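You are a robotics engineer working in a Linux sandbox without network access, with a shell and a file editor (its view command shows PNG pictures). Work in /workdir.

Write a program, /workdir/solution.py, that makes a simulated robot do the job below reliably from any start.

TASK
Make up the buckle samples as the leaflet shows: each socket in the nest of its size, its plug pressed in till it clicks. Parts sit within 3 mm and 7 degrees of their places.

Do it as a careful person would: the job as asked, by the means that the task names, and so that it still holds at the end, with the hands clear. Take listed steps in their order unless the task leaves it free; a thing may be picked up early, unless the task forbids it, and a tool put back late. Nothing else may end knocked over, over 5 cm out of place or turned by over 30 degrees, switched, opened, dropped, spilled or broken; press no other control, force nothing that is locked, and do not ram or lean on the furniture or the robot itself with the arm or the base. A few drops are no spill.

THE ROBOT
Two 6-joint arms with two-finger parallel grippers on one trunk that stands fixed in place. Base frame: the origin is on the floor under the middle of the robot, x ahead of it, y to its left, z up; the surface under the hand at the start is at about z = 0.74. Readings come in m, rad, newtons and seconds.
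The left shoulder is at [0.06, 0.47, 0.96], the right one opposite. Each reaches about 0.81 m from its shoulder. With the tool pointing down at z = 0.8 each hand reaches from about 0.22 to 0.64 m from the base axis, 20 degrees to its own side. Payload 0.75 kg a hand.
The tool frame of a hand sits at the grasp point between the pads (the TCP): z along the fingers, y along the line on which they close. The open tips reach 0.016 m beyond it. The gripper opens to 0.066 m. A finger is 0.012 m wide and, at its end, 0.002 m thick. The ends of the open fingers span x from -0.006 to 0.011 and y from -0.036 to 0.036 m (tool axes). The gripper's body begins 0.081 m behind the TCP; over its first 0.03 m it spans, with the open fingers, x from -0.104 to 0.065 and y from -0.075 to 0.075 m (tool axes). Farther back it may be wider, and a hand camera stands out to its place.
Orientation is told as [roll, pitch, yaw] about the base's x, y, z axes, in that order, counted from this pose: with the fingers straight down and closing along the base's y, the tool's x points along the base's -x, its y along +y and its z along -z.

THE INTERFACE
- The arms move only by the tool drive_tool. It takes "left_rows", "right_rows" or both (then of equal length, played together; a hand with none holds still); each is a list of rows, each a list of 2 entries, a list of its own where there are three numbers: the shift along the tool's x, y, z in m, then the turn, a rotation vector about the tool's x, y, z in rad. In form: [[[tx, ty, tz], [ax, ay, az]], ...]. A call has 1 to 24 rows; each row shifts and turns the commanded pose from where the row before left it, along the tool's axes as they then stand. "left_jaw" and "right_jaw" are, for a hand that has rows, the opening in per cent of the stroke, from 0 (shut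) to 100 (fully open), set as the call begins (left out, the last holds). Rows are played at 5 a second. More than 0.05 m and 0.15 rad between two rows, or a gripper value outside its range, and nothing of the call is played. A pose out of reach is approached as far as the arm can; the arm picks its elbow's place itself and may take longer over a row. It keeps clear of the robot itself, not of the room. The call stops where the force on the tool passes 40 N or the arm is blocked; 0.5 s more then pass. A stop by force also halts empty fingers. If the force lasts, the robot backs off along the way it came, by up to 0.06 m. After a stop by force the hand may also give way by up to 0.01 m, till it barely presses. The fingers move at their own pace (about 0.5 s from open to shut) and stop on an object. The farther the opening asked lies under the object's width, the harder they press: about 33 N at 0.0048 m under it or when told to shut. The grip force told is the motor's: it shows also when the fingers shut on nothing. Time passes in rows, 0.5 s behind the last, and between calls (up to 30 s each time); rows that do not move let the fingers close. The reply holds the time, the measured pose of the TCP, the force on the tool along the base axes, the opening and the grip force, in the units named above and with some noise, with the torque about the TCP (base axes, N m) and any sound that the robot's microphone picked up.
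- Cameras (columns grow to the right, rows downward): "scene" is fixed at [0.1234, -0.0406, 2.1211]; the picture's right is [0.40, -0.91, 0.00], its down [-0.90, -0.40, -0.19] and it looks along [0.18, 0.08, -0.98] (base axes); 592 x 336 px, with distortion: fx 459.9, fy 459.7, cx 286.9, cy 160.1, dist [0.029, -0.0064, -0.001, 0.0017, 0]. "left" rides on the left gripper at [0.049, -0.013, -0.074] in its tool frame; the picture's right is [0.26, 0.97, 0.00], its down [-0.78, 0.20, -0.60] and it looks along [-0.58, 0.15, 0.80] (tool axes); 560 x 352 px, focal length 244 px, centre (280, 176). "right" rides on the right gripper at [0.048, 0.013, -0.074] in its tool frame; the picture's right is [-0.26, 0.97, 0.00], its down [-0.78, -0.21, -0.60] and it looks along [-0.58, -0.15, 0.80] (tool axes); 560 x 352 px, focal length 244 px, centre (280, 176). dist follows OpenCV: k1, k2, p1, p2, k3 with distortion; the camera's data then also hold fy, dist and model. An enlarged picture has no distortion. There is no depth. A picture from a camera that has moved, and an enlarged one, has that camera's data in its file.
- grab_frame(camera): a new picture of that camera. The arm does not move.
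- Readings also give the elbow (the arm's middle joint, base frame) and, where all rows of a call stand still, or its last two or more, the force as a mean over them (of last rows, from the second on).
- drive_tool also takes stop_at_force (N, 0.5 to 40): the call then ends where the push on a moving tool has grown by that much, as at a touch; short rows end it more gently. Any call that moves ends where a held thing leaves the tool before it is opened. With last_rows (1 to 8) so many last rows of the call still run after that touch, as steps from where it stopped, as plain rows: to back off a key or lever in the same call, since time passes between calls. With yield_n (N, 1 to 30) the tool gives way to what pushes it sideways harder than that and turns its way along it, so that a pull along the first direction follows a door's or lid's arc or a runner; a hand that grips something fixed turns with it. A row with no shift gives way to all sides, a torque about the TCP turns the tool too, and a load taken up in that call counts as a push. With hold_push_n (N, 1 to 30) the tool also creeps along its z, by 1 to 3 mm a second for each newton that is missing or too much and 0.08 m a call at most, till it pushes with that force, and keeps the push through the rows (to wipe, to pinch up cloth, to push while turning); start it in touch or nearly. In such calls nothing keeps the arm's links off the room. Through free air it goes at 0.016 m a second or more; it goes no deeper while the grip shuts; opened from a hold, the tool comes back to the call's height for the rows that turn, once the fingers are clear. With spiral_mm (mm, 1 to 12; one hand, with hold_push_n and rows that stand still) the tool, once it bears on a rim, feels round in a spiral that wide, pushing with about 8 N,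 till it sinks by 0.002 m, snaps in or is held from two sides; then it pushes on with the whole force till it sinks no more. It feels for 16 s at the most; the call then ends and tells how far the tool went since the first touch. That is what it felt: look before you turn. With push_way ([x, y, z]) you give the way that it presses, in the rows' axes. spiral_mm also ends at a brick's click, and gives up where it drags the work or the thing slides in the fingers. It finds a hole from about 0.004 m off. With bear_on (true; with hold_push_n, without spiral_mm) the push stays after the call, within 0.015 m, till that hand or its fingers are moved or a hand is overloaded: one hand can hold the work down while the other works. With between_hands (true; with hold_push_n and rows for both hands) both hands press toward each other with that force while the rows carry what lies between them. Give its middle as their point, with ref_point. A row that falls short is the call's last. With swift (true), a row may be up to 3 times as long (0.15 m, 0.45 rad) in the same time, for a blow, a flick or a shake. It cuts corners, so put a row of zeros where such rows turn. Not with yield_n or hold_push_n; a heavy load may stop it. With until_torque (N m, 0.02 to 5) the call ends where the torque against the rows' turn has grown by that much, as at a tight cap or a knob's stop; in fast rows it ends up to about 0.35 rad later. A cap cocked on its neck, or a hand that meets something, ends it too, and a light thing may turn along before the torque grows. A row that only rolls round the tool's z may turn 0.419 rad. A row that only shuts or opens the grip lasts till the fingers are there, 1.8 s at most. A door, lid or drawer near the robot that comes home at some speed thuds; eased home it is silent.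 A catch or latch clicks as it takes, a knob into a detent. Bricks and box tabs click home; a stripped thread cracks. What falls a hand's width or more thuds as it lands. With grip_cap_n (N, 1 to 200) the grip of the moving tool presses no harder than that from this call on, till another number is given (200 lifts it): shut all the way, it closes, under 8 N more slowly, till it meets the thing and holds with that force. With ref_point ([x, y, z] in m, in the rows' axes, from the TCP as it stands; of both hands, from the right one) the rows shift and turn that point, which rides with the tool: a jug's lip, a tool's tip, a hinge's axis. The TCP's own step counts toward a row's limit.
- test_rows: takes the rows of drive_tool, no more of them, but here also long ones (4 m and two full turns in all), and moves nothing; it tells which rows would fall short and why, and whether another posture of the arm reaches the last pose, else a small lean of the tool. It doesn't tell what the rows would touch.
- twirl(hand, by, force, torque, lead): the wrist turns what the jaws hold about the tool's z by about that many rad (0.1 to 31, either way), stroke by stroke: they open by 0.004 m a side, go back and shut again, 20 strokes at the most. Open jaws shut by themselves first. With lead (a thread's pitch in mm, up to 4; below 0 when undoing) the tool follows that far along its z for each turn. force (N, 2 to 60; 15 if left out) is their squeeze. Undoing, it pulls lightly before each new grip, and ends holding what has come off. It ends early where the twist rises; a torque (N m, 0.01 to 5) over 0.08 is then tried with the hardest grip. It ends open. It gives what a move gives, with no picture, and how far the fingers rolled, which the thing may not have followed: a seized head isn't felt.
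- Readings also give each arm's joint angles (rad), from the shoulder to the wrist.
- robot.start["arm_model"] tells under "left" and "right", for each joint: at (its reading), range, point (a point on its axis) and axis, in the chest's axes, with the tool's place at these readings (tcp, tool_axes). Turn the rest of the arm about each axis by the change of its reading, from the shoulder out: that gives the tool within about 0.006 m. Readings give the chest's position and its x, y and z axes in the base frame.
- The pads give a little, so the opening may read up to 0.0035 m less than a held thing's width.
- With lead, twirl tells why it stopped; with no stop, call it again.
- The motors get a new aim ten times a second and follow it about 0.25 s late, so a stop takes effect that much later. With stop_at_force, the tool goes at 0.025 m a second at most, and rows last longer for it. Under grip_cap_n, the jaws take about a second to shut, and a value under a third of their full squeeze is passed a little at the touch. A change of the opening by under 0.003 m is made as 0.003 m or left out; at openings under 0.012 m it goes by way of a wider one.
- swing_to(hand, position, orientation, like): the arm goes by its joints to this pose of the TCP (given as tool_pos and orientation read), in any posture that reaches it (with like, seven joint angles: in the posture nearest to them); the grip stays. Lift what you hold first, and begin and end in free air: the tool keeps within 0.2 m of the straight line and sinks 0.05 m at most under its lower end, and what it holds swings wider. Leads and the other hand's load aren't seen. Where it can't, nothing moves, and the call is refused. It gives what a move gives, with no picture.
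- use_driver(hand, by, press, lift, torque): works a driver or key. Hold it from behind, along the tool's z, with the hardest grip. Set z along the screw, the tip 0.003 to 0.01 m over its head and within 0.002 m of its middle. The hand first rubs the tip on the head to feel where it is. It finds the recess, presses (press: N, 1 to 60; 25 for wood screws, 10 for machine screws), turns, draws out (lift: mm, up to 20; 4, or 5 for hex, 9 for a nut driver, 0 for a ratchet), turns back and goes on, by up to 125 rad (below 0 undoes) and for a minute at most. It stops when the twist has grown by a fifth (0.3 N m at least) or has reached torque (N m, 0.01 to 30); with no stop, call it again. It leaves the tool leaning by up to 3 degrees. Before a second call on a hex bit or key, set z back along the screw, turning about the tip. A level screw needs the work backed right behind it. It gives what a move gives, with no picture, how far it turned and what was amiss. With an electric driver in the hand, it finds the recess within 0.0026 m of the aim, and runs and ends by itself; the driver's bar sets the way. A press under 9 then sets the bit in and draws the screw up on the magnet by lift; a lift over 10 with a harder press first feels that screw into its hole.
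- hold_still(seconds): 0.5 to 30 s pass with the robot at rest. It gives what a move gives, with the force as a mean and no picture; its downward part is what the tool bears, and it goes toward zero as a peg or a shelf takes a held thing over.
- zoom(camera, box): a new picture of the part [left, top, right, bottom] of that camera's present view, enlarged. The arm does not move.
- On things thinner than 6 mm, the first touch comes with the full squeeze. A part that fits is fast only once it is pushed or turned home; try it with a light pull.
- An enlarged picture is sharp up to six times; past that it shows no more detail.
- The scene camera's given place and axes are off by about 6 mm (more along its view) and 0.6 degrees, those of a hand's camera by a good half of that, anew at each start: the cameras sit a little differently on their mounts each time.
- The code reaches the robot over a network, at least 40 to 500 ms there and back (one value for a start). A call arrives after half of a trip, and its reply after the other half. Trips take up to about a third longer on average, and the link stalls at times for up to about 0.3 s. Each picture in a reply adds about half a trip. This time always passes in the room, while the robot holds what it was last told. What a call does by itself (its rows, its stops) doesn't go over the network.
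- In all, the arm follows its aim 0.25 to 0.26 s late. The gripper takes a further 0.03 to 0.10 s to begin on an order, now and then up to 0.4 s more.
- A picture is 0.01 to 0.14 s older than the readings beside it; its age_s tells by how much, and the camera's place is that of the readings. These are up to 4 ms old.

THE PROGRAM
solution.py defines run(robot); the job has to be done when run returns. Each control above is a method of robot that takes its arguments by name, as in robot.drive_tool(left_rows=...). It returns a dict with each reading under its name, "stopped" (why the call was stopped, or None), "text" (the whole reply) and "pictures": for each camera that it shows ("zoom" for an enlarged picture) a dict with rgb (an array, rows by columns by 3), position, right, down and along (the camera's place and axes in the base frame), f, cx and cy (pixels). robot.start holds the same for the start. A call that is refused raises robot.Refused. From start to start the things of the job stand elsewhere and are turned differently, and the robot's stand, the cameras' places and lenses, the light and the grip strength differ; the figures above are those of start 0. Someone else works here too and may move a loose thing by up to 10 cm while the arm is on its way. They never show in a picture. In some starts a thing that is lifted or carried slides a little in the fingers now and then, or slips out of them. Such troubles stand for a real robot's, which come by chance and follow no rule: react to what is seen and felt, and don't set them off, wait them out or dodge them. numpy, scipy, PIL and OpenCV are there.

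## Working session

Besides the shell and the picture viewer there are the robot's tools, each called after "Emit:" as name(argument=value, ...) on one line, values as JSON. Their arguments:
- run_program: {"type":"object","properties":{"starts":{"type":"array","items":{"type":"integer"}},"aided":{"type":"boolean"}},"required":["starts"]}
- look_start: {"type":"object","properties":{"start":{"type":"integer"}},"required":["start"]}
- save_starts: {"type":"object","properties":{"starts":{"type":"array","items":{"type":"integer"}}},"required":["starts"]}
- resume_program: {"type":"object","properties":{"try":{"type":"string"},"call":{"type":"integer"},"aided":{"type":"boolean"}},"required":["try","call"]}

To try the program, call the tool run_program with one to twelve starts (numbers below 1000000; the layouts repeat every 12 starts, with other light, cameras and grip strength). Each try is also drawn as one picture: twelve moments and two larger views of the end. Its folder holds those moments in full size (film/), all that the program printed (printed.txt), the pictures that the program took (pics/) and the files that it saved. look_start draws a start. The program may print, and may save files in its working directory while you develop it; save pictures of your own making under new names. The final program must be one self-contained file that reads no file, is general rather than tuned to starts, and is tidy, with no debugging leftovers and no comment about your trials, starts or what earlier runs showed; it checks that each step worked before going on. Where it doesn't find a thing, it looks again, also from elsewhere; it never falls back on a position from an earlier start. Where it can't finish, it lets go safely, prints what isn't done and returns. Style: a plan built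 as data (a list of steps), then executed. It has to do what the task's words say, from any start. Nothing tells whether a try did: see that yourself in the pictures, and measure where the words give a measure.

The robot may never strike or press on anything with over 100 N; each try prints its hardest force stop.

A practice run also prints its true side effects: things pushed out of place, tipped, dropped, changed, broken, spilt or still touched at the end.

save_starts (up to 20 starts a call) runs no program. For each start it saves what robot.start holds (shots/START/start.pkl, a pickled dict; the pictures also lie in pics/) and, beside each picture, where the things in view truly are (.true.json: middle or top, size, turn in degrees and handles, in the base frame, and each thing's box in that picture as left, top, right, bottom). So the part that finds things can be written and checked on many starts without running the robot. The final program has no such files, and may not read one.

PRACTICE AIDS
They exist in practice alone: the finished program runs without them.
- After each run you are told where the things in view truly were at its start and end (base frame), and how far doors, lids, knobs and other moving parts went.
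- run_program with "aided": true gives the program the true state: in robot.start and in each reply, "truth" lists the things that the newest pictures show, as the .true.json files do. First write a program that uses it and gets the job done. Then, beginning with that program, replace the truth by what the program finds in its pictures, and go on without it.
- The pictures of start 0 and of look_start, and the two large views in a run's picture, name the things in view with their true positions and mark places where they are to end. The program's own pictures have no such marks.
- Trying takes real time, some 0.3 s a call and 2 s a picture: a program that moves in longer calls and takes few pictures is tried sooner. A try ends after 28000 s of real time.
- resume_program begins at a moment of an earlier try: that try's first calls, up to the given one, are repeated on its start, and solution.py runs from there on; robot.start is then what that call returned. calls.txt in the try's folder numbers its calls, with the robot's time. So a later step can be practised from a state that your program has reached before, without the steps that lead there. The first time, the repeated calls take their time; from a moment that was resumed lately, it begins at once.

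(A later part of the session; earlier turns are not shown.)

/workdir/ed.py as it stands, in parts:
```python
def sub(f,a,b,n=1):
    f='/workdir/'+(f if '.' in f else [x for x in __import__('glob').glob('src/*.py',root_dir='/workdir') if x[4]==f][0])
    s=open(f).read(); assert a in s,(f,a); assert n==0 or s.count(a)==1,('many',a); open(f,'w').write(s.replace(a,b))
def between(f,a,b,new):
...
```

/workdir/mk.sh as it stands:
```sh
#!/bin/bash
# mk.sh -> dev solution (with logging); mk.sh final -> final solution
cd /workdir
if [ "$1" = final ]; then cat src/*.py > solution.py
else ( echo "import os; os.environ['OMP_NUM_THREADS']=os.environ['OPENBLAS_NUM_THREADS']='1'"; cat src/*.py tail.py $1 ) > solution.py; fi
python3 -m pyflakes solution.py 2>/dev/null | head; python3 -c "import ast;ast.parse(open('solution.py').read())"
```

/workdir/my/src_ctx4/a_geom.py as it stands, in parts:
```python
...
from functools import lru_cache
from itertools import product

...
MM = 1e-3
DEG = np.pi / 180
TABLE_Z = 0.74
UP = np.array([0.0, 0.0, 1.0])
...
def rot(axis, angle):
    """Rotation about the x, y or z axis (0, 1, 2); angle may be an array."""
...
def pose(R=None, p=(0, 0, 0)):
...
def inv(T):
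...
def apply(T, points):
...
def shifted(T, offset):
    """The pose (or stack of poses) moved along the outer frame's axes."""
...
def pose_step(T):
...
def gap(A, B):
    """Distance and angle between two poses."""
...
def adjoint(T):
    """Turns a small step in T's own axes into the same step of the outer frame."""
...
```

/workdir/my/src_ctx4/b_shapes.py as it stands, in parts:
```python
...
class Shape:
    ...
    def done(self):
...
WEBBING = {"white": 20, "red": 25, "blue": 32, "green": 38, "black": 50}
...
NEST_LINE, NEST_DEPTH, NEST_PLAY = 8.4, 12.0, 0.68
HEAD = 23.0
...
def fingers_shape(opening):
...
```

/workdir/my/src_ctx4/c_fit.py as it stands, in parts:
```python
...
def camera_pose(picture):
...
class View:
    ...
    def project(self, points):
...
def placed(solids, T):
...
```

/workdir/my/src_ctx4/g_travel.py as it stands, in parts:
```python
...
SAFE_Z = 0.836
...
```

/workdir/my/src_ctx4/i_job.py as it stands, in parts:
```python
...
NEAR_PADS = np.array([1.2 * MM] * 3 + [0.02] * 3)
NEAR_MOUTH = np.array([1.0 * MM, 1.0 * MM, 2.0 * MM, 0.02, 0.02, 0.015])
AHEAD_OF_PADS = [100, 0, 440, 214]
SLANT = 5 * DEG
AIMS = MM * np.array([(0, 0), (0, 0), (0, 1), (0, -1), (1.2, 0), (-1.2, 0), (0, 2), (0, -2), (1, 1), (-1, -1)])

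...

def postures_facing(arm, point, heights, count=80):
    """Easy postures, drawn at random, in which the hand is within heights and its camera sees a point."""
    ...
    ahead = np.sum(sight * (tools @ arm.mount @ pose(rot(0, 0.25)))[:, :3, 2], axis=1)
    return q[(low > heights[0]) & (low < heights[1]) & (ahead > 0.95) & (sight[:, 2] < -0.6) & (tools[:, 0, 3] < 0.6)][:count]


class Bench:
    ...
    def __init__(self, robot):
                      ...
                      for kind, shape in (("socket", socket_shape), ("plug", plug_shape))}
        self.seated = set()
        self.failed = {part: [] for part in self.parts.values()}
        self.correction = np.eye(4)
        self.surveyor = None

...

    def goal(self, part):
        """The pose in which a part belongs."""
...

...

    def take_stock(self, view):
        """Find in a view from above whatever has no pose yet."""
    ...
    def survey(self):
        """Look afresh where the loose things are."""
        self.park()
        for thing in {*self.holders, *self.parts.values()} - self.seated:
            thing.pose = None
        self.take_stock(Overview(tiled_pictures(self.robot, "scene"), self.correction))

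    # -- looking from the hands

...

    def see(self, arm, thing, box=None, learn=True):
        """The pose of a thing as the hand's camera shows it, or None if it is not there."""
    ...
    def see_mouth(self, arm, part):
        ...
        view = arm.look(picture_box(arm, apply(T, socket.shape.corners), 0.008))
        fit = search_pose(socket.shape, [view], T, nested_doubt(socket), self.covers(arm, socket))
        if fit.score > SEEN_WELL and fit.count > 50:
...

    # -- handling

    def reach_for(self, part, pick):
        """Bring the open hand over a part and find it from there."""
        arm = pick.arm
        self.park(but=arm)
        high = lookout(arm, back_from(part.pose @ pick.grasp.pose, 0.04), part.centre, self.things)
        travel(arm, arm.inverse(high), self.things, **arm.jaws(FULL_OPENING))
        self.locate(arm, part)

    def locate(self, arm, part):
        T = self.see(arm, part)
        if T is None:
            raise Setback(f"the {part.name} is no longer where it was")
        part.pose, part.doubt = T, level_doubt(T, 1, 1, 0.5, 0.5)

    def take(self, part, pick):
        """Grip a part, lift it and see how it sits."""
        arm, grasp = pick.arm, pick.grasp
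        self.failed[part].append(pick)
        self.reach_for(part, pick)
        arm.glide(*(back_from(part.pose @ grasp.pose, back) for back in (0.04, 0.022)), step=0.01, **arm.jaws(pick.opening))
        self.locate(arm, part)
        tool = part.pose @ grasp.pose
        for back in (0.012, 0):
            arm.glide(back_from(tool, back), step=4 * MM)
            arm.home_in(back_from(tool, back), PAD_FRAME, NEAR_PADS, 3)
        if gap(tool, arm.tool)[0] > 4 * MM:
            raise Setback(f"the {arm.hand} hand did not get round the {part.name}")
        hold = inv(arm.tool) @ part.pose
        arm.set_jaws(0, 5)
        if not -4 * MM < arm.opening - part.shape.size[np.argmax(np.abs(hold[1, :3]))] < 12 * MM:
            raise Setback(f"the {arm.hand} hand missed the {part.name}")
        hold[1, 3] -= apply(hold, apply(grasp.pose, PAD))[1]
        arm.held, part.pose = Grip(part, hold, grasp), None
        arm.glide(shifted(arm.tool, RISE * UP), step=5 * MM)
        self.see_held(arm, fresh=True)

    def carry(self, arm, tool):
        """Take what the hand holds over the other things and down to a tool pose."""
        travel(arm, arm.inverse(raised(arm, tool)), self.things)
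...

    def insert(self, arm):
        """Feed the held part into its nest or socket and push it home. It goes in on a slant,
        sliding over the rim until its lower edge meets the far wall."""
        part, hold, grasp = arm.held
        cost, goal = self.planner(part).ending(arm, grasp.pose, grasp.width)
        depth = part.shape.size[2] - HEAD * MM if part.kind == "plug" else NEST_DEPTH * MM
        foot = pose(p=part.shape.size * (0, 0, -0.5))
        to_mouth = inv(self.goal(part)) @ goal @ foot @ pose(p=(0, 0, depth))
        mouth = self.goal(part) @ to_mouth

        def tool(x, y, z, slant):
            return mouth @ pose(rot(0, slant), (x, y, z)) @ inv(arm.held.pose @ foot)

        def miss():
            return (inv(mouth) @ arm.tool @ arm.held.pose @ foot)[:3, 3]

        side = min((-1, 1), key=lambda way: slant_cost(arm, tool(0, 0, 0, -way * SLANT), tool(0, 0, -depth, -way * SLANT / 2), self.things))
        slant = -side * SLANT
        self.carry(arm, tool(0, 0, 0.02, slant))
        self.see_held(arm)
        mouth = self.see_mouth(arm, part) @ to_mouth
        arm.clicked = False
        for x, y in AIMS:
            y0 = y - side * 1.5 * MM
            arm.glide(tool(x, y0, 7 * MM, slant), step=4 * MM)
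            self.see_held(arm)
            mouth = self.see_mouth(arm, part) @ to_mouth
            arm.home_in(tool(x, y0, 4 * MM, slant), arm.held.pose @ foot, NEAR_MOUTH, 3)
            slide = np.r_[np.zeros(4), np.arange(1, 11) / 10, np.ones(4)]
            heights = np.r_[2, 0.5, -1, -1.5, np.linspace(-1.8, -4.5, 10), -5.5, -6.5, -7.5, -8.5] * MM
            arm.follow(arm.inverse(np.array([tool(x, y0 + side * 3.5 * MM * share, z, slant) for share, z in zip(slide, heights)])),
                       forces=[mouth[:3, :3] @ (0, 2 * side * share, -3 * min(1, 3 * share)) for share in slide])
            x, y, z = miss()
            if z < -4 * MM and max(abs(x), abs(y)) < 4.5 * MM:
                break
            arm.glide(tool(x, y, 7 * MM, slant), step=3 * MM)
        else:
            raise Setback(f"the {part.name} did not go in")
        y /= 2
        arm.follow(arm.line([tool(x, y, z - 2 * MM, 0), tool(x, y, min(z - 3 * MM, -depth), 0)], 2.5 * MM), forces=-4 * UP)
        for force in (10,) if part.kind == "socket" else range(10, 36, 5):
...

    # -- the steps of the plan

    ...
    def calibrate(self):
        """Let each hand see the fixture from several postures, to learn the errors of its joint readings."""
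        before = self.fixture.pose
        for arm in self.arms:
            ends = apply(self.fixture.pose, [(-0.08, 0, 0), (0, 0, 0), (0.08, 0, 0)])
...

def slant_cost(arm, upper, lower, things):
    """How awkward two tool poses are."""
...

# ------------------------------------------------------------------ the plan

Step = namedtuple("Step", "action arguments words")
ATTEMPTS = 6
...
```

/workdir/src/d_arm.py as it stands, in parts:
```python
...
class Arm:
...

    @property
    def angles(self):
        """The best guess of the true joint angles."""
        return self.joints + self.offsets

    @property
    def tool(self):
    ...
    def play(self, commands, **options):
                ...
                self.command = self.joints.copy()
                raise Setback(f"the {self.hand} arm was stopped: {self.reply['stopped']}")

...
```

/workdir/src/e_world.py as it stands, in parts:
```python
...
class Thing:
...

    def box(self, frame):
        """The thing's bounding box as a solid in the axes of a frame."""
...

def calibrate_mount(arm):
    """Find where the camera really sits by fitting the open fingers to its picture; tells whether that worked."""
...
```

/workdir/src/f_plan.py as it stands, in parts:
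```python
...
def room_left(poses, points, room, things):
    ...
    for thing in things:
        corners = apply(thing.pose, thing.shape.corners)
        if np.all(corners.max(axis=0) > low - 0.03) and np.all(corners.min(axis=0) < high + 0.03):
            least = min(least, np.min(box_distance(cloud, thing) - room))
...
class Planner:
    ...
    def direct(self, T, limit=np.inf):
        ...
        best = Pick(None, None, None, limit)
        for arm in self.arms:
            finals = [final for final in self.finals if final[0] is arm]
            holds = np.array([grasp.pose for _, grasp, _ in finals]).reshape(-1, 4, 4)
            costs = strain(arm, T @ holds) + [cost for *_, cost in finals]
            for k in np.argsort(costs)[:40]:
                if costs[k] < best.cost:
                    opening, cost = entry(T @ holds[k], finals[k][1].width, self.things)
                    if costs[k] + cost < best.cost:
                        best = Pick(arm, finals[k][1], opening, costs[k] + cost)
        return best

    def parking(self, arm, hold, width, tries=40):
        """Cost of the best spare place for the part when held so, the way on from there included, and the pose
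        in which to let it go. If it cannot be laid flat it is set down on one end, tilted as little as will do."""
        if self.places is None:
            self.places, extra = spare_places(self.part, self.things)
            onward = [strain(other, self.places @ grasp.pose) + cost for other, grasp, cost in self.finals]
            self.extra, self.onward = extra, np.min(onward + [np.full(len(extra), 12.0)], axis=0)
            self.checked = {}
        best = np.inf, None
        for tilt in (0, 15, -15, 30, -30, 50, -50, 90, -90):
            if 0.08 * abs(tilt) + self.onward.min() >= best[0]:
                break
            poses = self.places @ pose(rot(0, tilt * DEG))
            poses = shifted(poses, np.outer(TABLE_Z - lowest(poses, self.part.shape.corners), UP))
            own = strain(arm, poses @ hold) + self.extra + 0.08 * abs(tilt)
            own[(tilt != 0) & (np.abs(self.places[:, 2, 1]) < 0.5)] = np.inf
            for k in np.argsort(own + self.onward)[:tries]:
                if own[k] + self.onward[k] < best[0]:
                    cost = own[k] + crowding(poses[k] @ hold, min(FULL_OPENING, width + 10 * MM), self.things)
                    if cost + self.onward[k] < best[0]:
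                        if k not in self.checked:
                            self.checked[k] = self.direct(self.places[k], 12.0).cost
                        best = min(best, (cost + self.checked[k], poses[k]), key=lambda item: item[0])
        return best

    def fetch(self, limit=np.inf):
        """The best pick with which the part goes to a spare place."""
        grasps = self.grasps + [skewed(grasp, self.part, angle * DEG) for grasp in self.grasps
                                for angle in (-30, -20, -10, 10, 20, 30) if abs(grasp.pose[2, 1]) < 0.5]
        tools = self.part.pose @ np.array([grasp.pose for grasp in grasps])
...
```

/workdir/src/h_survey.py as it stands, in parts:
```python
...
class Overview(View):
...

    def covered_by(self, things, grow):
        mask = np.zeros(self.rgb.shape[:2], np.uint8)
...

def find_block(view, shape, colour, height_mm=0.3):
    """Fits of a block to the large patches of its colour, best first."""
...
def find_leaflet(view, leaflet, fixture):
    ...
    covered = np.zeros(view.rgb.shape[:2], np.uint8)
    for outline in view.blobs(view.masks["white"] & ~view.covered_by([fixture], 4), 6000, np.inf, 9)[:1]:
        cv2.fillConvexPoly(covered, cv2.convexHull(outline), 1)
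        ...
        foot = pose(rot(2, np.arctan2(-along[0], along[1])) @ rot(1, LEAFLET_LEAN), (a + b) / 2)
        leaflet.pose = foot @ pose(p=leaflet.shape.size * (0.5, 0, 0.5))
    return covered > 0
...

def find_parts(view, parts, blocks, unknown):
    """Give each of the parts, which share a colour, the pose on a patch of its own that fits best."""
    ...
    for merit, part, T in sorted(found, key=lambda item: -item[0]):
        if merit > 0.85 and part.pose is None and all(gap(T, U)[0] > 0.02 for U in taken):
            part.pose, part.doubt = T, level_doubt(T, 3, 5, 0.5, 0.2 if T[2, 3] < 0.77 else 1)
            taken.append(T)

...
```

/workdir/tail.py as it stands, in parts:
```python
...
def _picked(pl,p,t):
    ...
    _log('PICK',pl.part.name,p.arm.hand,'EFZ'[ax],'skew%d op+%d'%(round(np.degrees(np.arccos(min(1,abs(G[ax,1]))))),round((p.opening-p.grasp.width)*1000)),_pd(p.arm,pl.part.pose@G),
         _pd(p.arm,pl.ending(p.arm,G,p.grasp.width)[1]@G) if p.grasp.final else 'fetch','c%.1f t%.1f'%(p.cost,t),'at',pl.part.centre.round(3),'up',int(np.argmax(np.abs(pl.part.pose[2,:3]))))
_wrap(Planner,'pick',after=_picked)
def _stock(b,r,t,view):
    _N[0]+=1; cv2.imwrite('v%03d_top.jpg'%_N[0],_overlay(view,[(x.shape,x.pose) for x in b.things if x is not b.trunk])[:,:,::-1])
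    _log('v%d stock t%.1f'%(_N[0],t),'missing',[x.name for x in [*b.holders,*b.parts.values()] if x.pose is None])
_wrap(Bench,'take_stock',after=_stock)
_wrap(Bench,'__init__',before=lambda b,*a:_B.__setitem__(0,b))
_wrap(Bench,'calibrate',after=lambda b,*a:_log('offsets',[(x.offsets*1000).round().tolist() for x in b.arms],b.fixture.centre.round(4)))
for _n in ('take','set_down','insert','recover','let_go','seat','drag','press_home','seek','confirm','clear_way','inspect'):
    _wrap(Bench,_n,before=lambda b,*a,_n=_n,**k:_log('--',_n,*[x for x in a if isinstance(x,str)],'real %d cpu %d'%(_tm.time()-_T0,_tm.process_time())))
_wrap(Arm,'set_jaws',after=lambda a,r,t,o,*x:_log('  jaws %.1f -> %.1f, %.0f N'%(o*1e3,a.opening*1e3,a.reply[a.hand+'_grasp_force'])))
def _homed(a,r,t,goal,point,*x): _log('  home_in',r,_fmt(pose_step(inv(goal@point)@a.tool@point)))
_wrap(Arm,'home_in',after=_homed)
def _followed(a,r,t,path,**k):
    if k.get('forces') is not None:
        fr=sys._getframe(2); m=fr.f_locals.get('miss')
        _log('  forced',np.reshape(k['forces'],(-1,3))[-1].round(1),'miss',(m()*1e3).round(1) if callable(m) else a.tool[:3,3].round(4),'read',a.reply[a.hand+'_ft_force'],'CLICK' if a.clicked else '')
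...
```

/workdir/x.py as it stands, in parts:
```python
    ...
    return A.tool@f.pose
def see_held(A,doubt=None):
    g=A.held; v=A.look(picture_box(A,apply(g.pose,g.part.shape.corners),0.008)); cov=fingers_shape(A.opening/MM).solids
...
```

```bash
cd /workdir; cat > my/edit3.py <<'E'
import sys; sys.path.insert(0,'/workdir')
from ed import *
# ---- survey helpers
between('h','    def covered_by','def find_block','''    def covered_by(self, clouds, grow):
        """Mask of convex bodies, each given by points."""
        mask = np.zeros(self.rgb.shape[:2], np.uint8)
        for cloud in clouds:
            cv2.fillConvexPoly(mask, cv2.convexHull(np.int32(self.project(cloud)[0].round())), 1)
        return cv2.dilate(mask, np.ones((2 * grow + 1,) * 2, np.uint8)) > 0


''')
sub('h','view.covered_by([fixture], 4)','view.covered_by([fixture.corners], 4)')
sub('h','''        leaflet.pose = foot @''','''        if leaflet.pose is None:
            leaflet.pose = foot @''')
sub('h','def find_parts(view, parts, blocks, unknown):','def find_parts(view, parts, blocks, unknown, least):')
sub('h','''        if merit > 0.85 and part.pose is None and all(gap(T, U)[0] > 0.02 for U in taken):
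            part.pose, part.doubt = T, level_doubt(T, 3, 5, 0.5, 0.2 if T[2, 3] < 0.77 else 1)
''','''        if merit > least and part.pose is None and all(gap(T, U)[0] > 0.02 for U in taken):
            part.pose, part.merit = T, merit
            part.doubt = level_doubt(T, 3, 5, 0.5, 0.2 if T[2, 3] < 0.77 else 1) if merit > 1.1 else level_doubt(T, 4, 12, 4, 12)
''')
sub('e','''    def box(self, frame):''','''    @property
    def corners(self):
        return apply(self.pose, self.shape.corners)

    def box(self, frame):''')
sub('f','''        corners = apply(thing.pose, thing.shape.corners)
''','''        corners = thing.corners
''')
# ---- job
sub('i','''        self.seated = set()
''','''        self.placed, self.latched, self.done = set(), set(), set()
''')
between('i','    def take_stock','    # -- looking from the hands','''    def overviews(self):
        """Views from above, with what hides parts of them: the scene camera's, then the hand cameras'."""
        self.park()
        yield Overview(tiled_pictures(self.robot, "scene"), self.correction), []
        for x, y in LOOKOUTS:
            arm = self.arms[y < 0]
            self.park(but=arm)
            for posture in postures_facing(arm, np.array([x, y, TABLE_Z]), (0.93, 1.0), 0.8)[:1]:
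                travel(arm, posture, self.things, **arm.jaws(FULL_OPENING))
                pictures = tiled_pictures(self.robot, arm.hand)
                view = Overview(pictures, arm.tool @ arm.mount @ inv(camera_pose(pictures[0])))
                yield view, [apply(arm.tool, hull) for hull in fingers_shape(arm.opening / MM).hulls]

    def take_stock(self, view, hiding, least):
        """Find in a view from above whatever has no pose yet."""
        for holder in self.holders:
            fits = find_block(view, holder.shape, "wood") if holder.pose is None else []
            if fits and fits[0].score > 1.1:
                holder.pose = fits[0].pose
        blocks = [block for block in [self.fixture, *self.holders] if block.pose is not None]
        known = [part.corners for part in self.parts.values() if part.pose is not None]
        unknown = find_leaflet(view, self.leaflet, self.fixture) | view.covered_by(known, 2) | view.covered_by(hiding, 12)
        for colour in WEBBING:
            sought = [part for part in self.parts.values() if part.colour == colour and part.pose is None]
            if sought:
                blind = (colour == "white") & view.covered_by([self.fixture.corners], 1)
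                find_parts(view, sought, blocks, unknown | blind, least)

    def survey(self, sought=None):
        """Look afresh where the loose things are, and go on looking till the one sought is found."""
        self.park()
        for thing in {self.leaflet, *self.holders, *self.parts.values()} - self.placed:
            thing.pose = None
        for least in (0.85, 0.55):
            for view, hiding in self.overviews():
                self.take_stock(view, hiding, least)
                if sought is None or sought.pose is not None:
                    return
        raise Setback(f"the {sought.name} is nowhere to be seen")

''')
sub('i','def postures_facing(arm, point, heights, count=80):','def postures_facing(arm, point, heights, steepness):')
sub('i','''    return q[(low > heights[0]) & (low < heights[1]) & (ahead > 0.95) & (sight[:, 2] < -0.6) & (tools[:, 0, 3] < 0.6)][:count]''',
'''    facing = (ahead > 0.95) & (sight[:, 2] < -steepness)
    return q[facing & (low > heights[0]) & (low < heights[1]) & (tools[:, 0, 3] < 0.6)][:80]''')
sub('i','SLANT = 5 * DEG\n','LOOKOUTS = ((0.42, 0.3), (0.55, 0.1), (0.55, -0.1), (0.42, -0.3), (0.35, -0.05))\nSLANT = 5 * DEG\n')
between('i','    def see(self','    def see_held','''    def see(self, arm, thing, box=None, learn=True, rivals=()):
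        """The pose of a thing as the hand's camera shows it, or None if it is not there.
        Rivals are other poses that it may have, in its own axes."""
        expected = seen, _, doubt = self.surveyor.expect(arm, thing)
        border = 0.008 + 3 * np.sqrt(np.diag(doubt)[:3].max())
        view = arm.look(picture_box(arm, apply(seen, thing.shape.corners), border) if box is None else box)
        covers = self.covers(arm, thing)
        fit = search_pose(thing.shape, [view], seen, doubt, covers)
        to_beat = fit.score + 0.1
        for rival in rivals if fit.score < 0.75 else ():
            back = adjoint(inv(rival))
            other = search_pose(thing.shape, [view], seen @ rival, back @ doubt @ back.T, covers)
            if other.score > to_beat:
                fit, learn, to_beat = other, False, other.score
        if fit.score < (0.8 if thing is self.fixture else 1) * SEEN_WELL or fit.count < 50:
            return None
        if learn:
            self.surveyor.learn(expected, fit)
        return arm.tool @ fit.pose

''')
between('i','    # -- handling','    def carry','''    # -- handling

    def hover(self, part, pick):
        """Bring the open hand over a part."""
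        self.park(but=pick.arm)
        high = lookout(pick.arm, back_from(part.pose @ pick.grasp.pose, 0.04), part.centre, self.things)
        travel(pick.arm, pick.arm.inverse(high), self.things, **pick.arm.jaws(FULL_OPENING))

    def locate(self, arm, part, rivals=()):
        T = self.see(arm, part, rivals=rivals)
        if T is None:
            raise Setback(f"the {part.name} is no longer where it was")
        part.pose, part.doubt = T, level_doubt(T, 1, 1, 0.5, 0.5)

    def come_near(self, part, pick):
        """Bring the hand down to just short of a part and find the part once more."""
        tools = [back_from(part.pose @ pick.grasp.pose, back) for back in (0.04, 0.022)]
        pick.arm.glide(*tools, step=0.01, **pick.arm.jaws(pick.opening))
        self.locate(pick.arm, part)
        return part.pose @ pick.grasp.pose

    def move(self, part, choose):
        """Look for a part, choose a pick and carry it out; it is chosen anew if the part lies otherwise than it seemed."""
        self.survey(part)
        for _ in range(3):
            pick, seemed = choose(self.planner(part)), part.pose
            if not pick.arm:
                raise Setback(f"the {part.name} cannot be gripped")
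            self.failed[part].append(pick)
            self.hover(part, pick)
            self.locate(pick.arm, part, other_stances(part))
            if gap(seemed, part.pose)[1] < 20 * DEG:
                break
        if pick.slid is not None:
            return self.slide(part, pick)
        self.take(part, pick)
        (self.insert if pick.grasp.final else self.set_down)(pick.arm)
        self.failed[part].pop()

    def slide(self, part, pick):
        """Set the fingertips on a part that lies flat and draw it over the table."""
        arm, tool = pick.arm, self.come_near(part, pick)
        arm.glide(shifted(tool, 5 * MM * UP), step=4 * MM)
        arm.home_in(shifted(tool, 5 * MM * UP), PAD_FRAME, NEAR_PADS, 3)
        arm.follow(arm.line([tool], 2 * MM), forces=-3 * UP)
        arm.follow(arm.line(pick.slid, 3 * MM), forces=-5 * UP)
        arm.ease(0 * UP)
        self.lift(arm)

    def take(self, part, pick):
        """Grip a part, lift it and see how it sits."""
        arm, grasp, tool = pick.arm, pick.grasp, self.come_near(part, pick)
        for back, tries in ((0.012, 3), (0, 4)):
            arm.glide(back_from(tool, back), step=4 * MM)
            arm.home_in(back_from(tool, back), PAD_FRAME, NEAR_PADS, tries)
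        if gap(tool @ PAD_FRAME, arm.tool @ PAD_FRAME)[0] > 4.5 * MM:
            raise Setback(f"the {arm.hand} hand did not get round the {part.name}")
        hold = inv(arm.tool) @ part.pose
        arm.set_jaws(0, 5)
        if not -4 * MM < arm.opening - part.shape.size[np.argmax(np.abs(hold[1, :3]))] < 12 * MM:
            raise Setback(f"the {arm.hand} hand missed the {part.name}")
        hold[1, 3] -= apply(hold, apply(grasp.pose, PAD))[1]
        arm.held, part.pose = Grip(part, hold, grasp), None
        self.lift(arm)
        self.see_held(arm, fresh=True)

    def lift(self, arm):
        """Raise the hand, straight up if the arm reaches there."""
        above = shifted(arm.tool, RISE * UP)
        arm.glide(above if arm.inverse(above)[2] > 0.5 else raised(arm, arm.tool), step=5 * MM)

''')
between('i','    def insert','    # -- the steps of the plan','''    def insert(self, arm):
        """Feed the held part into its nest or socket, push it home and let go."""
        part, socket = arm.held.part, self.socket_of(arm.held.part)
        way = Feed(arm, self.goal(part), self.planner(part), self.things)
        self.carry(arm, way.tool(0, 0, 0.02))
        self.see_held(arm)
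        way.aim_at(self.see_mouth(arm, part))
        self.done.discard(socket)
        arm.clicked = False
        for x, y in AIMS:
            arm.glide(way.before(x, y, 7 * MM), step=4 * MM)
            self.see_held(arm)
            way.aim_at(self.see_mouth(arm, part))
            if way.enter(x, y):
                break
        else:
            raise Setback(f"the {part.name} did not go in")
        with suppress(Setback):
            push(arm, way.straighten(), (10,) if part is socket else (10, 15, 20, 25, 30))
        arm.ease(-2 * UP)
        if part is socket and way.miss()[2] > 4.5 * MM - way.depth:
            raise Setback(f"the {part.name} did not go down in its nest")
        if part is not socket:
            self.done.add(socket)
        if arm.clicked:
            self.latched.add(part)
        part.pose = self.goal(part)
        self.placed.add(part)
        self.let_go(arm, 8 * MM)
        self.confirm(arm, part)

    def confirm(self, arm, part):
        """See that a part which was let go stands in its nest or socket. It is done if it is home there."""
        socket, goal = self.socket_of(part), self.goal(part)
        loose = part is not socket and part not in self.latched
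        part.pose, part.doubt = shifted(goal, 3 * MM * loose * UP), nested_doubt(part, socket, 4 if loose else 0.5)
        self.see(arm, self.fixture, AHEAD_OF_PADS)
        T = self.see(arm, part, learn=False)
        if T is None or gap(T, goal)[0] > (20 if loose else 4.5) * MM:
            raise Setback(f"the {part.name} is not in its place")
        if loose:
            part.pose = T
            return
        lean = np.clip(pose_step(inv(goal) @ T)[3], -0.06, 0.06) if part is socket else 0
        pivot = pose(p=(0, 0, NEST_DEPTH * MM / 2 - part.shape.size[2] / 2))
        part.pose = goal @ pivot @ pose(rot(0, lean)) @ inv(pivot)
        self.done.add(part)

    def finish(self, part):
        """Look again at a part that was let go in its place, and press on a plug that has not clicked."""
        touches = self.planner(part).touches(apply(part.pose, part.shape.size * (0, 0, 0.5)), 0.0)
        if not touches:
            raise Setback(f"the {part.name} is out of reach")
        pick = touches[0][0]
        arm = pick.arm
        self.failed[part].append(pick)
        self.hover(part, pick)
        try:
            self.confirm(arm, part)
        except Setback:
            if part not in self.latched:
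                self.placed.discard(part)
                self.done.discard(self.socket_of(part))
            raise
        if part not in self.done:
            tool = self.come_near(part, pick)
            arm.glide(shifted(tool, 4 * MM * UP), step=4 * MM)
            arm.home_in(shifted(tool, 4 * MM * UP), PAD_FRAME, NEAR_PADS, 4)
            arm.clicked = False
            with suppress(Setback):
                arm.follow(arm.line([tool], 2 * MM), forces=-4 * UP)
                push(arm, tool, (10, 15, 20, 25, 30, 35))
            if arm.clicked:
                self.latched.add(part)
            arm.ease(0 * UP)
            self.lift(arm)

    def recover(self):
        """After a setback: put down what is still held, and clear the hands."""
        for arm in self.arms:
            for _ in range(3):
                if arm.held and arm.opening > 3 * MM:
                    with suppress(Setback, self.robot.Refused):
                        self.lift(arm)
                        self.set_down(arm)
            if np.abs(arm.joints - home_angles(arm)).max() > 0.1:
                with suppress(Setback, self.robot.Refused):
                    self.let_go(arm, 8 * MM)

''')
between('i','        self.park()\n        pictures = tiled_pictures(self.robot, "scene")\n        fits','    def calibrate','''        for view, hiding in self.overviews():
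            fits = find_block(view, self.fixture.shape, "white", 10)
            if fits and fits[0].score > 0.9:
                break
        else:
            raise Setback("the fixture is nowhere to be seen")
        shown = fits[0].pose
        self.fixture.pose = shifted(shown, UP * (TABLE_Z + self.fixture.shape.size[2] / 2 - shown[2, 3]))
        self.fixture.doubt = level_doubt(shown, 20, 4) if hiding else level_doubt(shown, 11, 0.7)
        self.fixture_in_scene = None if hiding else shown
        self.surveyor = Surveyor(self.arms, self.fixture)
        self.survey()

''')
sub('i','        self.correction = np.eye(4)\n','        self.fixture_in_scene = None\n')
sub('i','''    def goal(self, part):''','''    @property
    def correction(self):
        """What takes the scene camera's given place to its true one."""
        return np.eye(4) if self.fixture_in_scene is None else self.fixture.pose @ inv(self.fixture_in_scene)

    def goal(self, part):''')
between('i','        before = self.fixture.pose\n','def slant_cost','''        for arm in self.arms:
            ends = apply(self.fixture.pose, [(-0.08, 0, 0), (0, 0, 0), (0.08, 0, 0)])
            point = min(ends, key=lambda end: np.linalg.norm(end - arm.shoulder))
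            postures = list(postures_facing(arm, point, (SAFE_Z + 0.005, SAFE_Z + 0.05), 0.6))
            mounted, seen = False, 0
            while seen < 3:
                if not postures:
                    raise Setback(f"the {arm.hand} hand cannot find the fixture")
                gains = [np.linalg.slogdet(self.surveyor.leverage(arm, q, self.fixture)[2])[1] for q in postures]
                travel(arm, postures.pop(int(np.argmax(gains))), self.things, **arm.jaws(FULL_OPENING))
                mounted = mounted or calibrate_mount(arm)
                seen += mounted and self.see(arm, self.fixture, [0, 0, *HAND_PICTURE]) is not None
            self.park()
        self.surveyor.pin_fixture()

    def gets_harder(self, part):
        """Whether a part is much easier to fetch now than once the parts before it stand in the fixture."""
        earlier = list(takewhile(lambda other: other is not part, self.parts.values()))
        later = [thing for thing in self.things if thing not in earlier]
        for other in earlier:
            later.append(Thing(other.name, other.shape))
            later[-1].pose = self.goal(other)
        cost = Planner(self.arms, part, self.goal(part), later).pick().cost
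        return cost > 7 and self.planner(part).detour(cost - 1).arm is not None

    def clear_way(self):
        """Fetch out the parts that the finished buckles would shut in."""
        self.survey()
        for part in self.parts.values():
            for _ in range(3):
                if part.pose is None or not self.gets_harder(part):
                    break
                self.move(part, Planner.detour)
                self.survey(part)

    def seat(self, name):
        """Bring a part to its place, by way of handier spots if need be."""
        part = self.parts[name]
        if part.kind == "plug":
            self.seat(self.socket_of(part).name)
        for _ in range(6):
            if part in self.done:
                return
            if part in self.placed:
                self.finish(part)
            else:
                self.move(part, Planner.pick)
        raise Setback(f"the {name} did not come home")


def other_stances(part):
    """Poses, in a socket's own axes, in which it looks much the same from above."""
    poses = part.pose @ np.array([pose(rot(1, turn * DEG)) for turn in (90, 180, 270)])
    poses = shifted(poses, np.outer(part.corners[:, 2].min() - lowest(poses, part.shape.corners), UP))
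    return [inv(part.pose) @ T for T in poses if part.kind == "socket" and T[2, 2] > -0.5]


def nested_doubt(part, socket, height_mm=0.5):
    """Covariance of a part in its nest, where it can lean a little."""
    below = part.shape.size[2] / 2 if part is socket else socket.shape.size[2] + HEAD * MM - part.shape.size[2] / 2
    return doubt_about(np.eye(4), pose(p=(0, 0, NEST_DEPTH * MM / 2 - below)), (0.5, 0.5, height_mm), (2.5, 0.6, 0.6))


''')
sub('i','nested_doubt(socket), self','nested_doubt(socket, socket), self')
between('i','def slant_cost','# ------------------------------------------------------------------ the plan','')
between('i','SLANT = 5 * DEG','AIMS =','')
sub('i','NEAR_MOUTH = np.array([1.0 * MM, 1.0 * MM, 2.0 * MM, 0.02, 0.02, 0.015])\n','')
open('/workdir/src/hz_feed.py','w').write('''

# ------------------------------------------------------------------ putting a part in

SLANT = 5 * DEG
NEAR_MOUTH = np.array([1.0 * MM, 1.0 * MM, 2.0 * MM, 0.02, 0.02, 0.015])


class Feed:
    """The way of a held part into its nest or socket, told in the axes of that mouth. The part goes in
    on a slant, sliding over the rim until its lower edge meets the far wall, and is then set upright."""

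    def __init__(self, arm, goal, planner, things):
        self.arm, (self.part, _, grasp) = arm, arm.held
        size = self.part.shape.size
        self.depth = size[2] - HEAD * MM if self.part.kind == "plug" else NEST_DEPTH * MM
        self.foot = pose(p=size * (0, 0, -0.5))
        way_round = inv(goal) @ planner.ending(arm, grasp.pose, grasp.width)[1]
        self.to_mouth = way_round @ self.foot @ pose(p=(0, 0, self.depth))
        self.aim_at(goal)
        self.side = min((-1, 1), key=lambda side: self.awkwardness(side, things))

    def aim_at(self, goal):
        self.mouth = goal @ self.to_mouth

    def awkwardness(self, side, things):
        tools = np.array([self.tool(0, 0, 0, -side * SLANT), self.tool(0, 0, -self.depth, -side * SLANT / 2)])
        left = room_left(tools, *hand_points(round(self.arm.opening, 3)), things)
        return min(50, strain(self.arm, tools, exact=True).sum()) + 2000 * max(0, 0.002 - left)

    def tool(self, x, y, z, slant=None):
        """The tool pose that brings the part's foot to a point."""
        slant = -self.side * SLANT if slant is None else slant
        return self.mouth @ pose(rot(0, slant), (x, y, z)) @ inv(self.arm.held.pose @ self.foot)

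    def before(self, x, y, z):
        """The same, but towards the near rim."""
        return self.tool(x, y - self.side * 1.5 * MM, z)

    def miss(self):
        """Where the part's foot is."""
        return (inv(self.mouth) @ self.arm.tool @ self.arm.held.pose @ self.foot)[:3, 3]

    def enter(self, x, y):
        """Try once to get in; if that fails, go back up."""
        arm, side = self.arm, self.side
        arm.home_in(self.before(x, y, 4 * MM), arm.held.pose @ self.foot, NEAR_MOUTH, 3)
        shares = np.r_[np.zeros(4), np.arange(1, 11) / 10, np.ones(4)]
        heights = np.r_[2, 0.5, -1, -1.5, np.linspace(-1.8, -4.5, 10), -5.5, -6.5, -7.5, -8.5] * MM
        tools = [self.before(x, y + side * 3.5 * MM * share, z) for share, z in zip(shares, heights)]
        forces = [self.mouth[:3, :3] @ (0, 2 * side * share, -3 * min(1, 3 * share)) for share in shares]
        arm.follow(arm.inverse(np.array(tools)), forces=forces)
        x, y, z = self.miss()
        lean = 8.5 * MM if self.part.kind == "plug" else 4.5 * MM
        if z < -4 * MM and abs(x) < 4.5 * MM and -4 * MM < y * side < lean:
            return True
        arm.glide(self.tool(x, y, 7 * MM), step=3 * MM)
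        return False

    def straighten(self):
        """Set the part upright and lower it as far as it goes lightly; gives the tool's aim."""
        x, y, z = self.miss() * (1, 0.5, 1)
        y = np.clip(y, -2 * MM, 2 * MM)
        tools = [self.tool(x, y, z - 2 * MM, 0), self.tool(x, y, min(z - 3 * MM, -self.depth), 0)]
        self.arm.follow(self.arm.line(tools, 2.5 * MM), forces=-4 * UP)
        return tools[1]


def push(arm, tool, forces):
    """Press straight down along a tool pose, harder and harder, until a click is heard."""
    for force in takewhile(lambda _: not arm.clicked, forces):
        sunk = apply(arm.tool, PAD)[2] - apply(tool, PAD)[2]
        aim = arm.inverse(shifted(tool, (sunk - 2 * MM) * UP))
        arm.follow([aim] * 4, forces=np.outer(force - np.array([4, 2, 0, 0]), -UP))
''')
sub('a','from itertools import product','from itertools import product, takewhile')
between('i','Step = namedtuple',None,'''Step = namedtuple("Step", "action arguments words needed", defaults=[True])
ATTEMPTS = 6


def make_plan():
    plan = [Step("find_fixture", (), "finding the fixture"),
            Step("calibrate", (), "calibrating the arms"),
            Step("clear_way", (), "fetching out parts that would be shut in", needed=False)]
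    for colour, width in WEBBING.items():
        plan += [Step("seat", (colour + " socket",), f"the {colour} socket into the {width} mm nest"),
                 Step("seat", (colour + " plug",), f"the {colour} plug into its socket")]
    return plan + [Step("park", (), "clearing the hands")]


def carry_out(bench, step):
    """Try a step until it has worked, recovering from each setback; tells whether it did."""
    for _ in range(ATTEMPTS):
        try:
            getattr(bench, step.action)(*step.arguments)
            return True
        except (Setback, bench.robot.Refused) as setback:
            print(f"Setback at {step.words}: {setback}.")
            bench.recover()
    return False


def run(robot):
    bench, plan = Bench(robot), make_plan()
    for number, step in enumerate(plan):
        if not carry_out(bench, step) and step.needed:
            with suppress(Setback, robot.Refused):
                bench.park()
            print("Not done: " + "; ".join(left.words for left in plan[number:]) + ".")
            return
    print("All five buckles are made up.")
''')
sub('d','''{self.reply['stopped']}")''','''{self.reply['stopped'].partition('(the')[0]}")''')
sub('tail.py',"def _stock(b,r,t,view):","def _stock(b,r,t,view,*a):")
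sub('tail.py',"if x.pose is None])\n","if x.pose is None],'low',[(x.name,round(x.merit,2)) for x in b.parts.values() if x.pose is not None and x not in b.placed and getattr(x,'merit',2)<1.2])\n")
sub('tail.py',"'drag','press_home','seek','confirm','clear_way','inspect'","'slide','finish','confirm','clear_way','inspect'")
sub('tail.py',"m=fr.f_locals.get('miss')","m=getattr(fr.f_locals.get('self') or sys._getframe(3).f_locals.get('way'),'miss',None)")
sub('tail.py',"_wrap(Planner,'pick',after=_picked)","_wrap(Bench,'hover',before=lambda b,part,p:_picked(b.planner(part),p,0))")
sub('tail.py',"if p.grasp.final else 'fetch'","if p.grasp.final else 'fetch' if p.slid is None else 'slide to %s'%apply(p.slid[-1],PAD).round(3)")
sub('tail.py',"_log('  home_in',r,","_log('  home_in',")
E
python3 my/edit3.py; ./mk.sh; sed -n 1,8p ed.py | head -3; ls src
```

```text
def sub(f,a,b,n=1):
    f='/workdir/'+(f if '.' in f else [x for x in __import__('glob').glob('src/*.py',root_dir='/workdir') if x[4]==f][0])
    s=open(f).read(); assert a in s,(f,a); assert n==0 or s.count(a)==1,('many',a); open(f,'w').write(s.replace(a,b))
a_geom.py
b_shapes.py
c_fit.py
d_arm.py
e_world.py
f_plan.py
g_travel.py
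h_survey.py
hz_feed.py
i_job.py
```

```bash
cd /workdir; mv src/i_job.py src/j_job.py; mv src/hz_feed.py src/i_feed.py; python3 - <<'E'
from ed import *
sub('j','''        for _ in range(6):
            if part in self.done''','''        for _ in range(8):
            if part in self.done''')
E
./mk.sh
```

```text
(no output)
```

Emit:
run_program(starts=[0,8,7,3], aided=true)

```text
start 0: the program ran to its end; ended at 885 s after 599 calls; force stops 0; side effects: none; picture: runs/032_start0/film.png
truly, at the start (base frame, m): white buckle socket middle [0.469, 0.38, 0.76], turned -75.0 degrees; red buckle socket middle [0.351, -0.051, 0.761], turned 15.0 degrees; blue buckle socket middle [0.432, 0.101, 0.762], turned 35.0 degrees; green buckle socket middle [0.416, -0.035, 0.764], turned -74.0 degrees; black buckle socket middle [0.622, -0.068, 0.766], turned 150.0 degrees; white buckle plug middle [0.587, 0.053, 0.745], turned 9.0 degrees; red buckle plug middle [0.294, -0.113, 0.746], turned 38.0 degrees; blue buckle plug middle [0.498, -0.265, 0.778], turned -113.0 degrees; green buckle plug middle [0.366, -0.208, 0.777], turned -113.0 degrees; black buckle plug middle [0.454, -0.246, 0.774], turned -113.0 degrees; plug holder middle [0.41, -0.227, 0.758], turned -113.0 degrees; socket holder middle [0.551, 0.245, 0.748], turned -90.0 degrees
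truly, at the end (base frame, m): white buckle socket middle [0.542, 0.131, 0.77], turned -90.0 degrees; red buckle socket middle [0.542, 0.08, 0.771], turned 90.0 degrees; blue buckle socket middle [0.542, 0.022, 0.772], turned 90.0 degrees; green buckle socket middle [0.542, -0.043, 0.774], turned -89.0 degrees; black buckle socket middle [0.542, -0.115, 0.776], turned 90.0 degrees; white buckle plug middle [0.542, 0.131, 0.79], turned 89.0 degrees; red buckle plug middle [0.542, 0.08, 0.791], turned 90.0 degrees; blue buckle plug middle [0.542, 0.022, 0.792], turned -90.0 degrees; green buckle plug middle [0.542, -0.043, 0.793], turned 91.0 degrees; black buckle plug middle [0.542, -0.115, 0.796], turned -90.0 degrees
Setback at the blue socket into the 32 mm nest: the blue socket did not go down in its nest.
All five buckles are made up.

start 8: the program ran to its end; ended at 1016 s after 618 calls; force stops 0; side effects: none; picture: runs/032_start8/film.png
truly, at the start (base frame, m): white buckle socket middle [0.442, 0.211, 0.76], turned -57.0 degrees; red buckle socket middle [0.317, 0.389, 0.761], turned -161.0 degrees; blue buckle socket middle [0.656, 0.212, 0.762], turned -163.0 degrees; green buckle socket middle [0.649, 0.491, 0.764], turned -88.0 degrees; black buckle socket middle [0.316, 0.16, 0.766], turned -41.0 degrees; white buckle plug middle [0.476, 0.282, 0.745], turned 141.0 degrees; red buckle plug middle [0.363, 0.045, 0.746], turned 124.0 degrees; blue buckle plug middle [0.648, -0.018, 0.778], turned -67.0 degrees; green buckle plug middle [0.515, -0.074, 0.777], turned -67.0 degrees; black buckle plug middle [0.604, -0.037, 0.774], turned -67.0 degrees; socket holder middle [0.529, 0.429, 0.748], turned -71.0 degrees
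truly, at the end (base frame, m): white buckle socket middle [0.542, 0.331, 0.77], turned -90.0 degrees; red buckle socket middle [0.542, 0.28, 0.771], turned 90.0 degrees; blue buckle socket middle [0.542, 0.222, 0.772], turned 90.0 degrees; green buckle socket middle [0.542, 0.158, 0.774], turned 90.0 degrees; black buckle socket middle [0.542, 0.084, 0.776], turned 90.0 degrees; white buckle plug middle [0.542, 0.331, 0.79], turned 90.0 degrees; red buckle plug middle [0.542, 0.28, 0.791], turned 90.0 degrees; blue buckle plug middle [0.542, 0.222, 0.792], turned -90.0 degrees; green buckle plug middle [0.542, 0.158, 0.793], turned -90.0 degrees; black buckle plug middle [0.542, 0.084, 0.796], turned -91.0 degrees
All five buckles are made up.

start 7: the program ran to its end; ended at 1347 s after 816 calls; force stops 0; side effects: none; picture: runs/032_start7/film.png
truly, at the start (base frame, m): white buckle socket middle [0.374, 0.113, 0.76], turned 83.0 degrees; red buckle socket middle [0.663, 0.412, 0.761], turned -76.0 degrees; blue buckle socket middle [0.452, 0.398, 0.762], turned -11.0 degrees; green buckle socket middle [0.455, 0.205, 0.764], turned 30.0 degrees; black buckle socket middle [0.404, 0.055, 0.766], turned -151.0 degrees; white buckle plug middle [0.636, -0.057, 0.745], turned 74.0 degrees; red buckle plug middle [0.425, -0.102, 0.746], turned -31.0 degrees; blue buckle plug middle [0.633, -0.223, 0.778], turned -88.0 degrees; green buckle plug middle [0.489, -0.227, 0.777], turned -88.0 degrees; black buckle plug middle [0.585, -0.224, 0.774], turned -88.0 degrees; plug holder middle [0.537, -0.226, 0.758], turned -88.0 degrees; socket holder middle [0.551, 0.295, 0.748], turned -90.0 degrees
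truly, at the end (base frame, m): white buckle socket middle [0.542, 0.181, 0.77], turned 90.0 degrees; red buckle socket middle [0.542, 0.13, 0.771], turned -90.0 degrees; blue buckle socket middle [0.542, 0.072, 0.772], turned -90.0 degrees; green buckle socket middle [0.542, 0.007, 0.774], turned 89.0 degrees; black buckle socket middle [0.542, -0.066, 0.776], turned -90.0 degrees; white buckle plug middle [0.542, 0.181, 0.79], turned 90.0 degrees; red buckle plug middle [0.542, 0.13, 0.791], turned 89.0 degrees; blue buckle plug middle [0.542, 0.072, 0.792], turned -90.0 degrees; green buckle plug middle [0.542, 0.007, 0.793], turned -91.0 degrees; black buckle plug middle [0.542, -0.066, 0.796], turned -90.0 degrees
Setback at the white plug into its socket: the white plug is no longer where it was.
Setback at the blue socket into the 32 mm nest: the blue socket did not go in.
All five buckles are made up.

start 3: the program ran to its end; ended at 919 s after 694 calls; force stops 0; side effects: none; picture: runs/032_start3/film.png
truly, at the start (base frame, m): white buckle socket middle [0.43, -0.019, 0.76], turned 54.0 degrees; red buckle socket middle [0.438, 0.129, 0.761], turned 158.0 degrees; blue buckle socket middle [0.506, 0.359, 0.762], turned 36.0 degrees; green buckle socket middle [0.29, 0.099, 0.764], turned 148.0 degrees; black buckle socket middle [0.63, 0.146, 0.766], turned -64.0 degrees; white buckle plug middle [0.621, -0.03, 0.745], turned -165.0 degrees; red buckle plug middle [0.41, -0.256, 0.746], turned 179.0 degrees; blue buckle plug middle [0.661, -0.274, 0.778], turned -102.0 degrees; green buckle plug middle [0.52, -0.243, 0.777], turned -102.0 degrees; black buckle plug middle [0.614, -0.264, 0.774], turned -102.0 degrees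; plug holder middle [0.567, -0.253, 0.758], turned -102.0 degrees
truly, at the end (base frame, m): red buckle socket middle [0.542, 0.08, 0.771], turned 90.0 degrees; blue buckle socket middle [0.542, 0.021, 0.772], turned -90.0 degrees; green buckle socket middle [0.542, -0.043, 0.774], turned -90.0 degrees; black buckle socket middle [0.542, -0.116, 0.776], turned -90.0 degrees; white buckle plug middle [0.542, 0.131, 0.79], turned 90.0 degrees; red buckle plug middle [0.542, 0.08, 0.791], turned 90.0 degrees; blue buckle plug middle [0.542, 0.021, 0.792], turned -90.0 degrees; green buckle plug middle [0.542, -0.043, 0.793], turned -90.0 degrees; black buckle plug middle [0.542, -0.116, 0.796], turned -90.0 degrees
All five buckles are made up.
```

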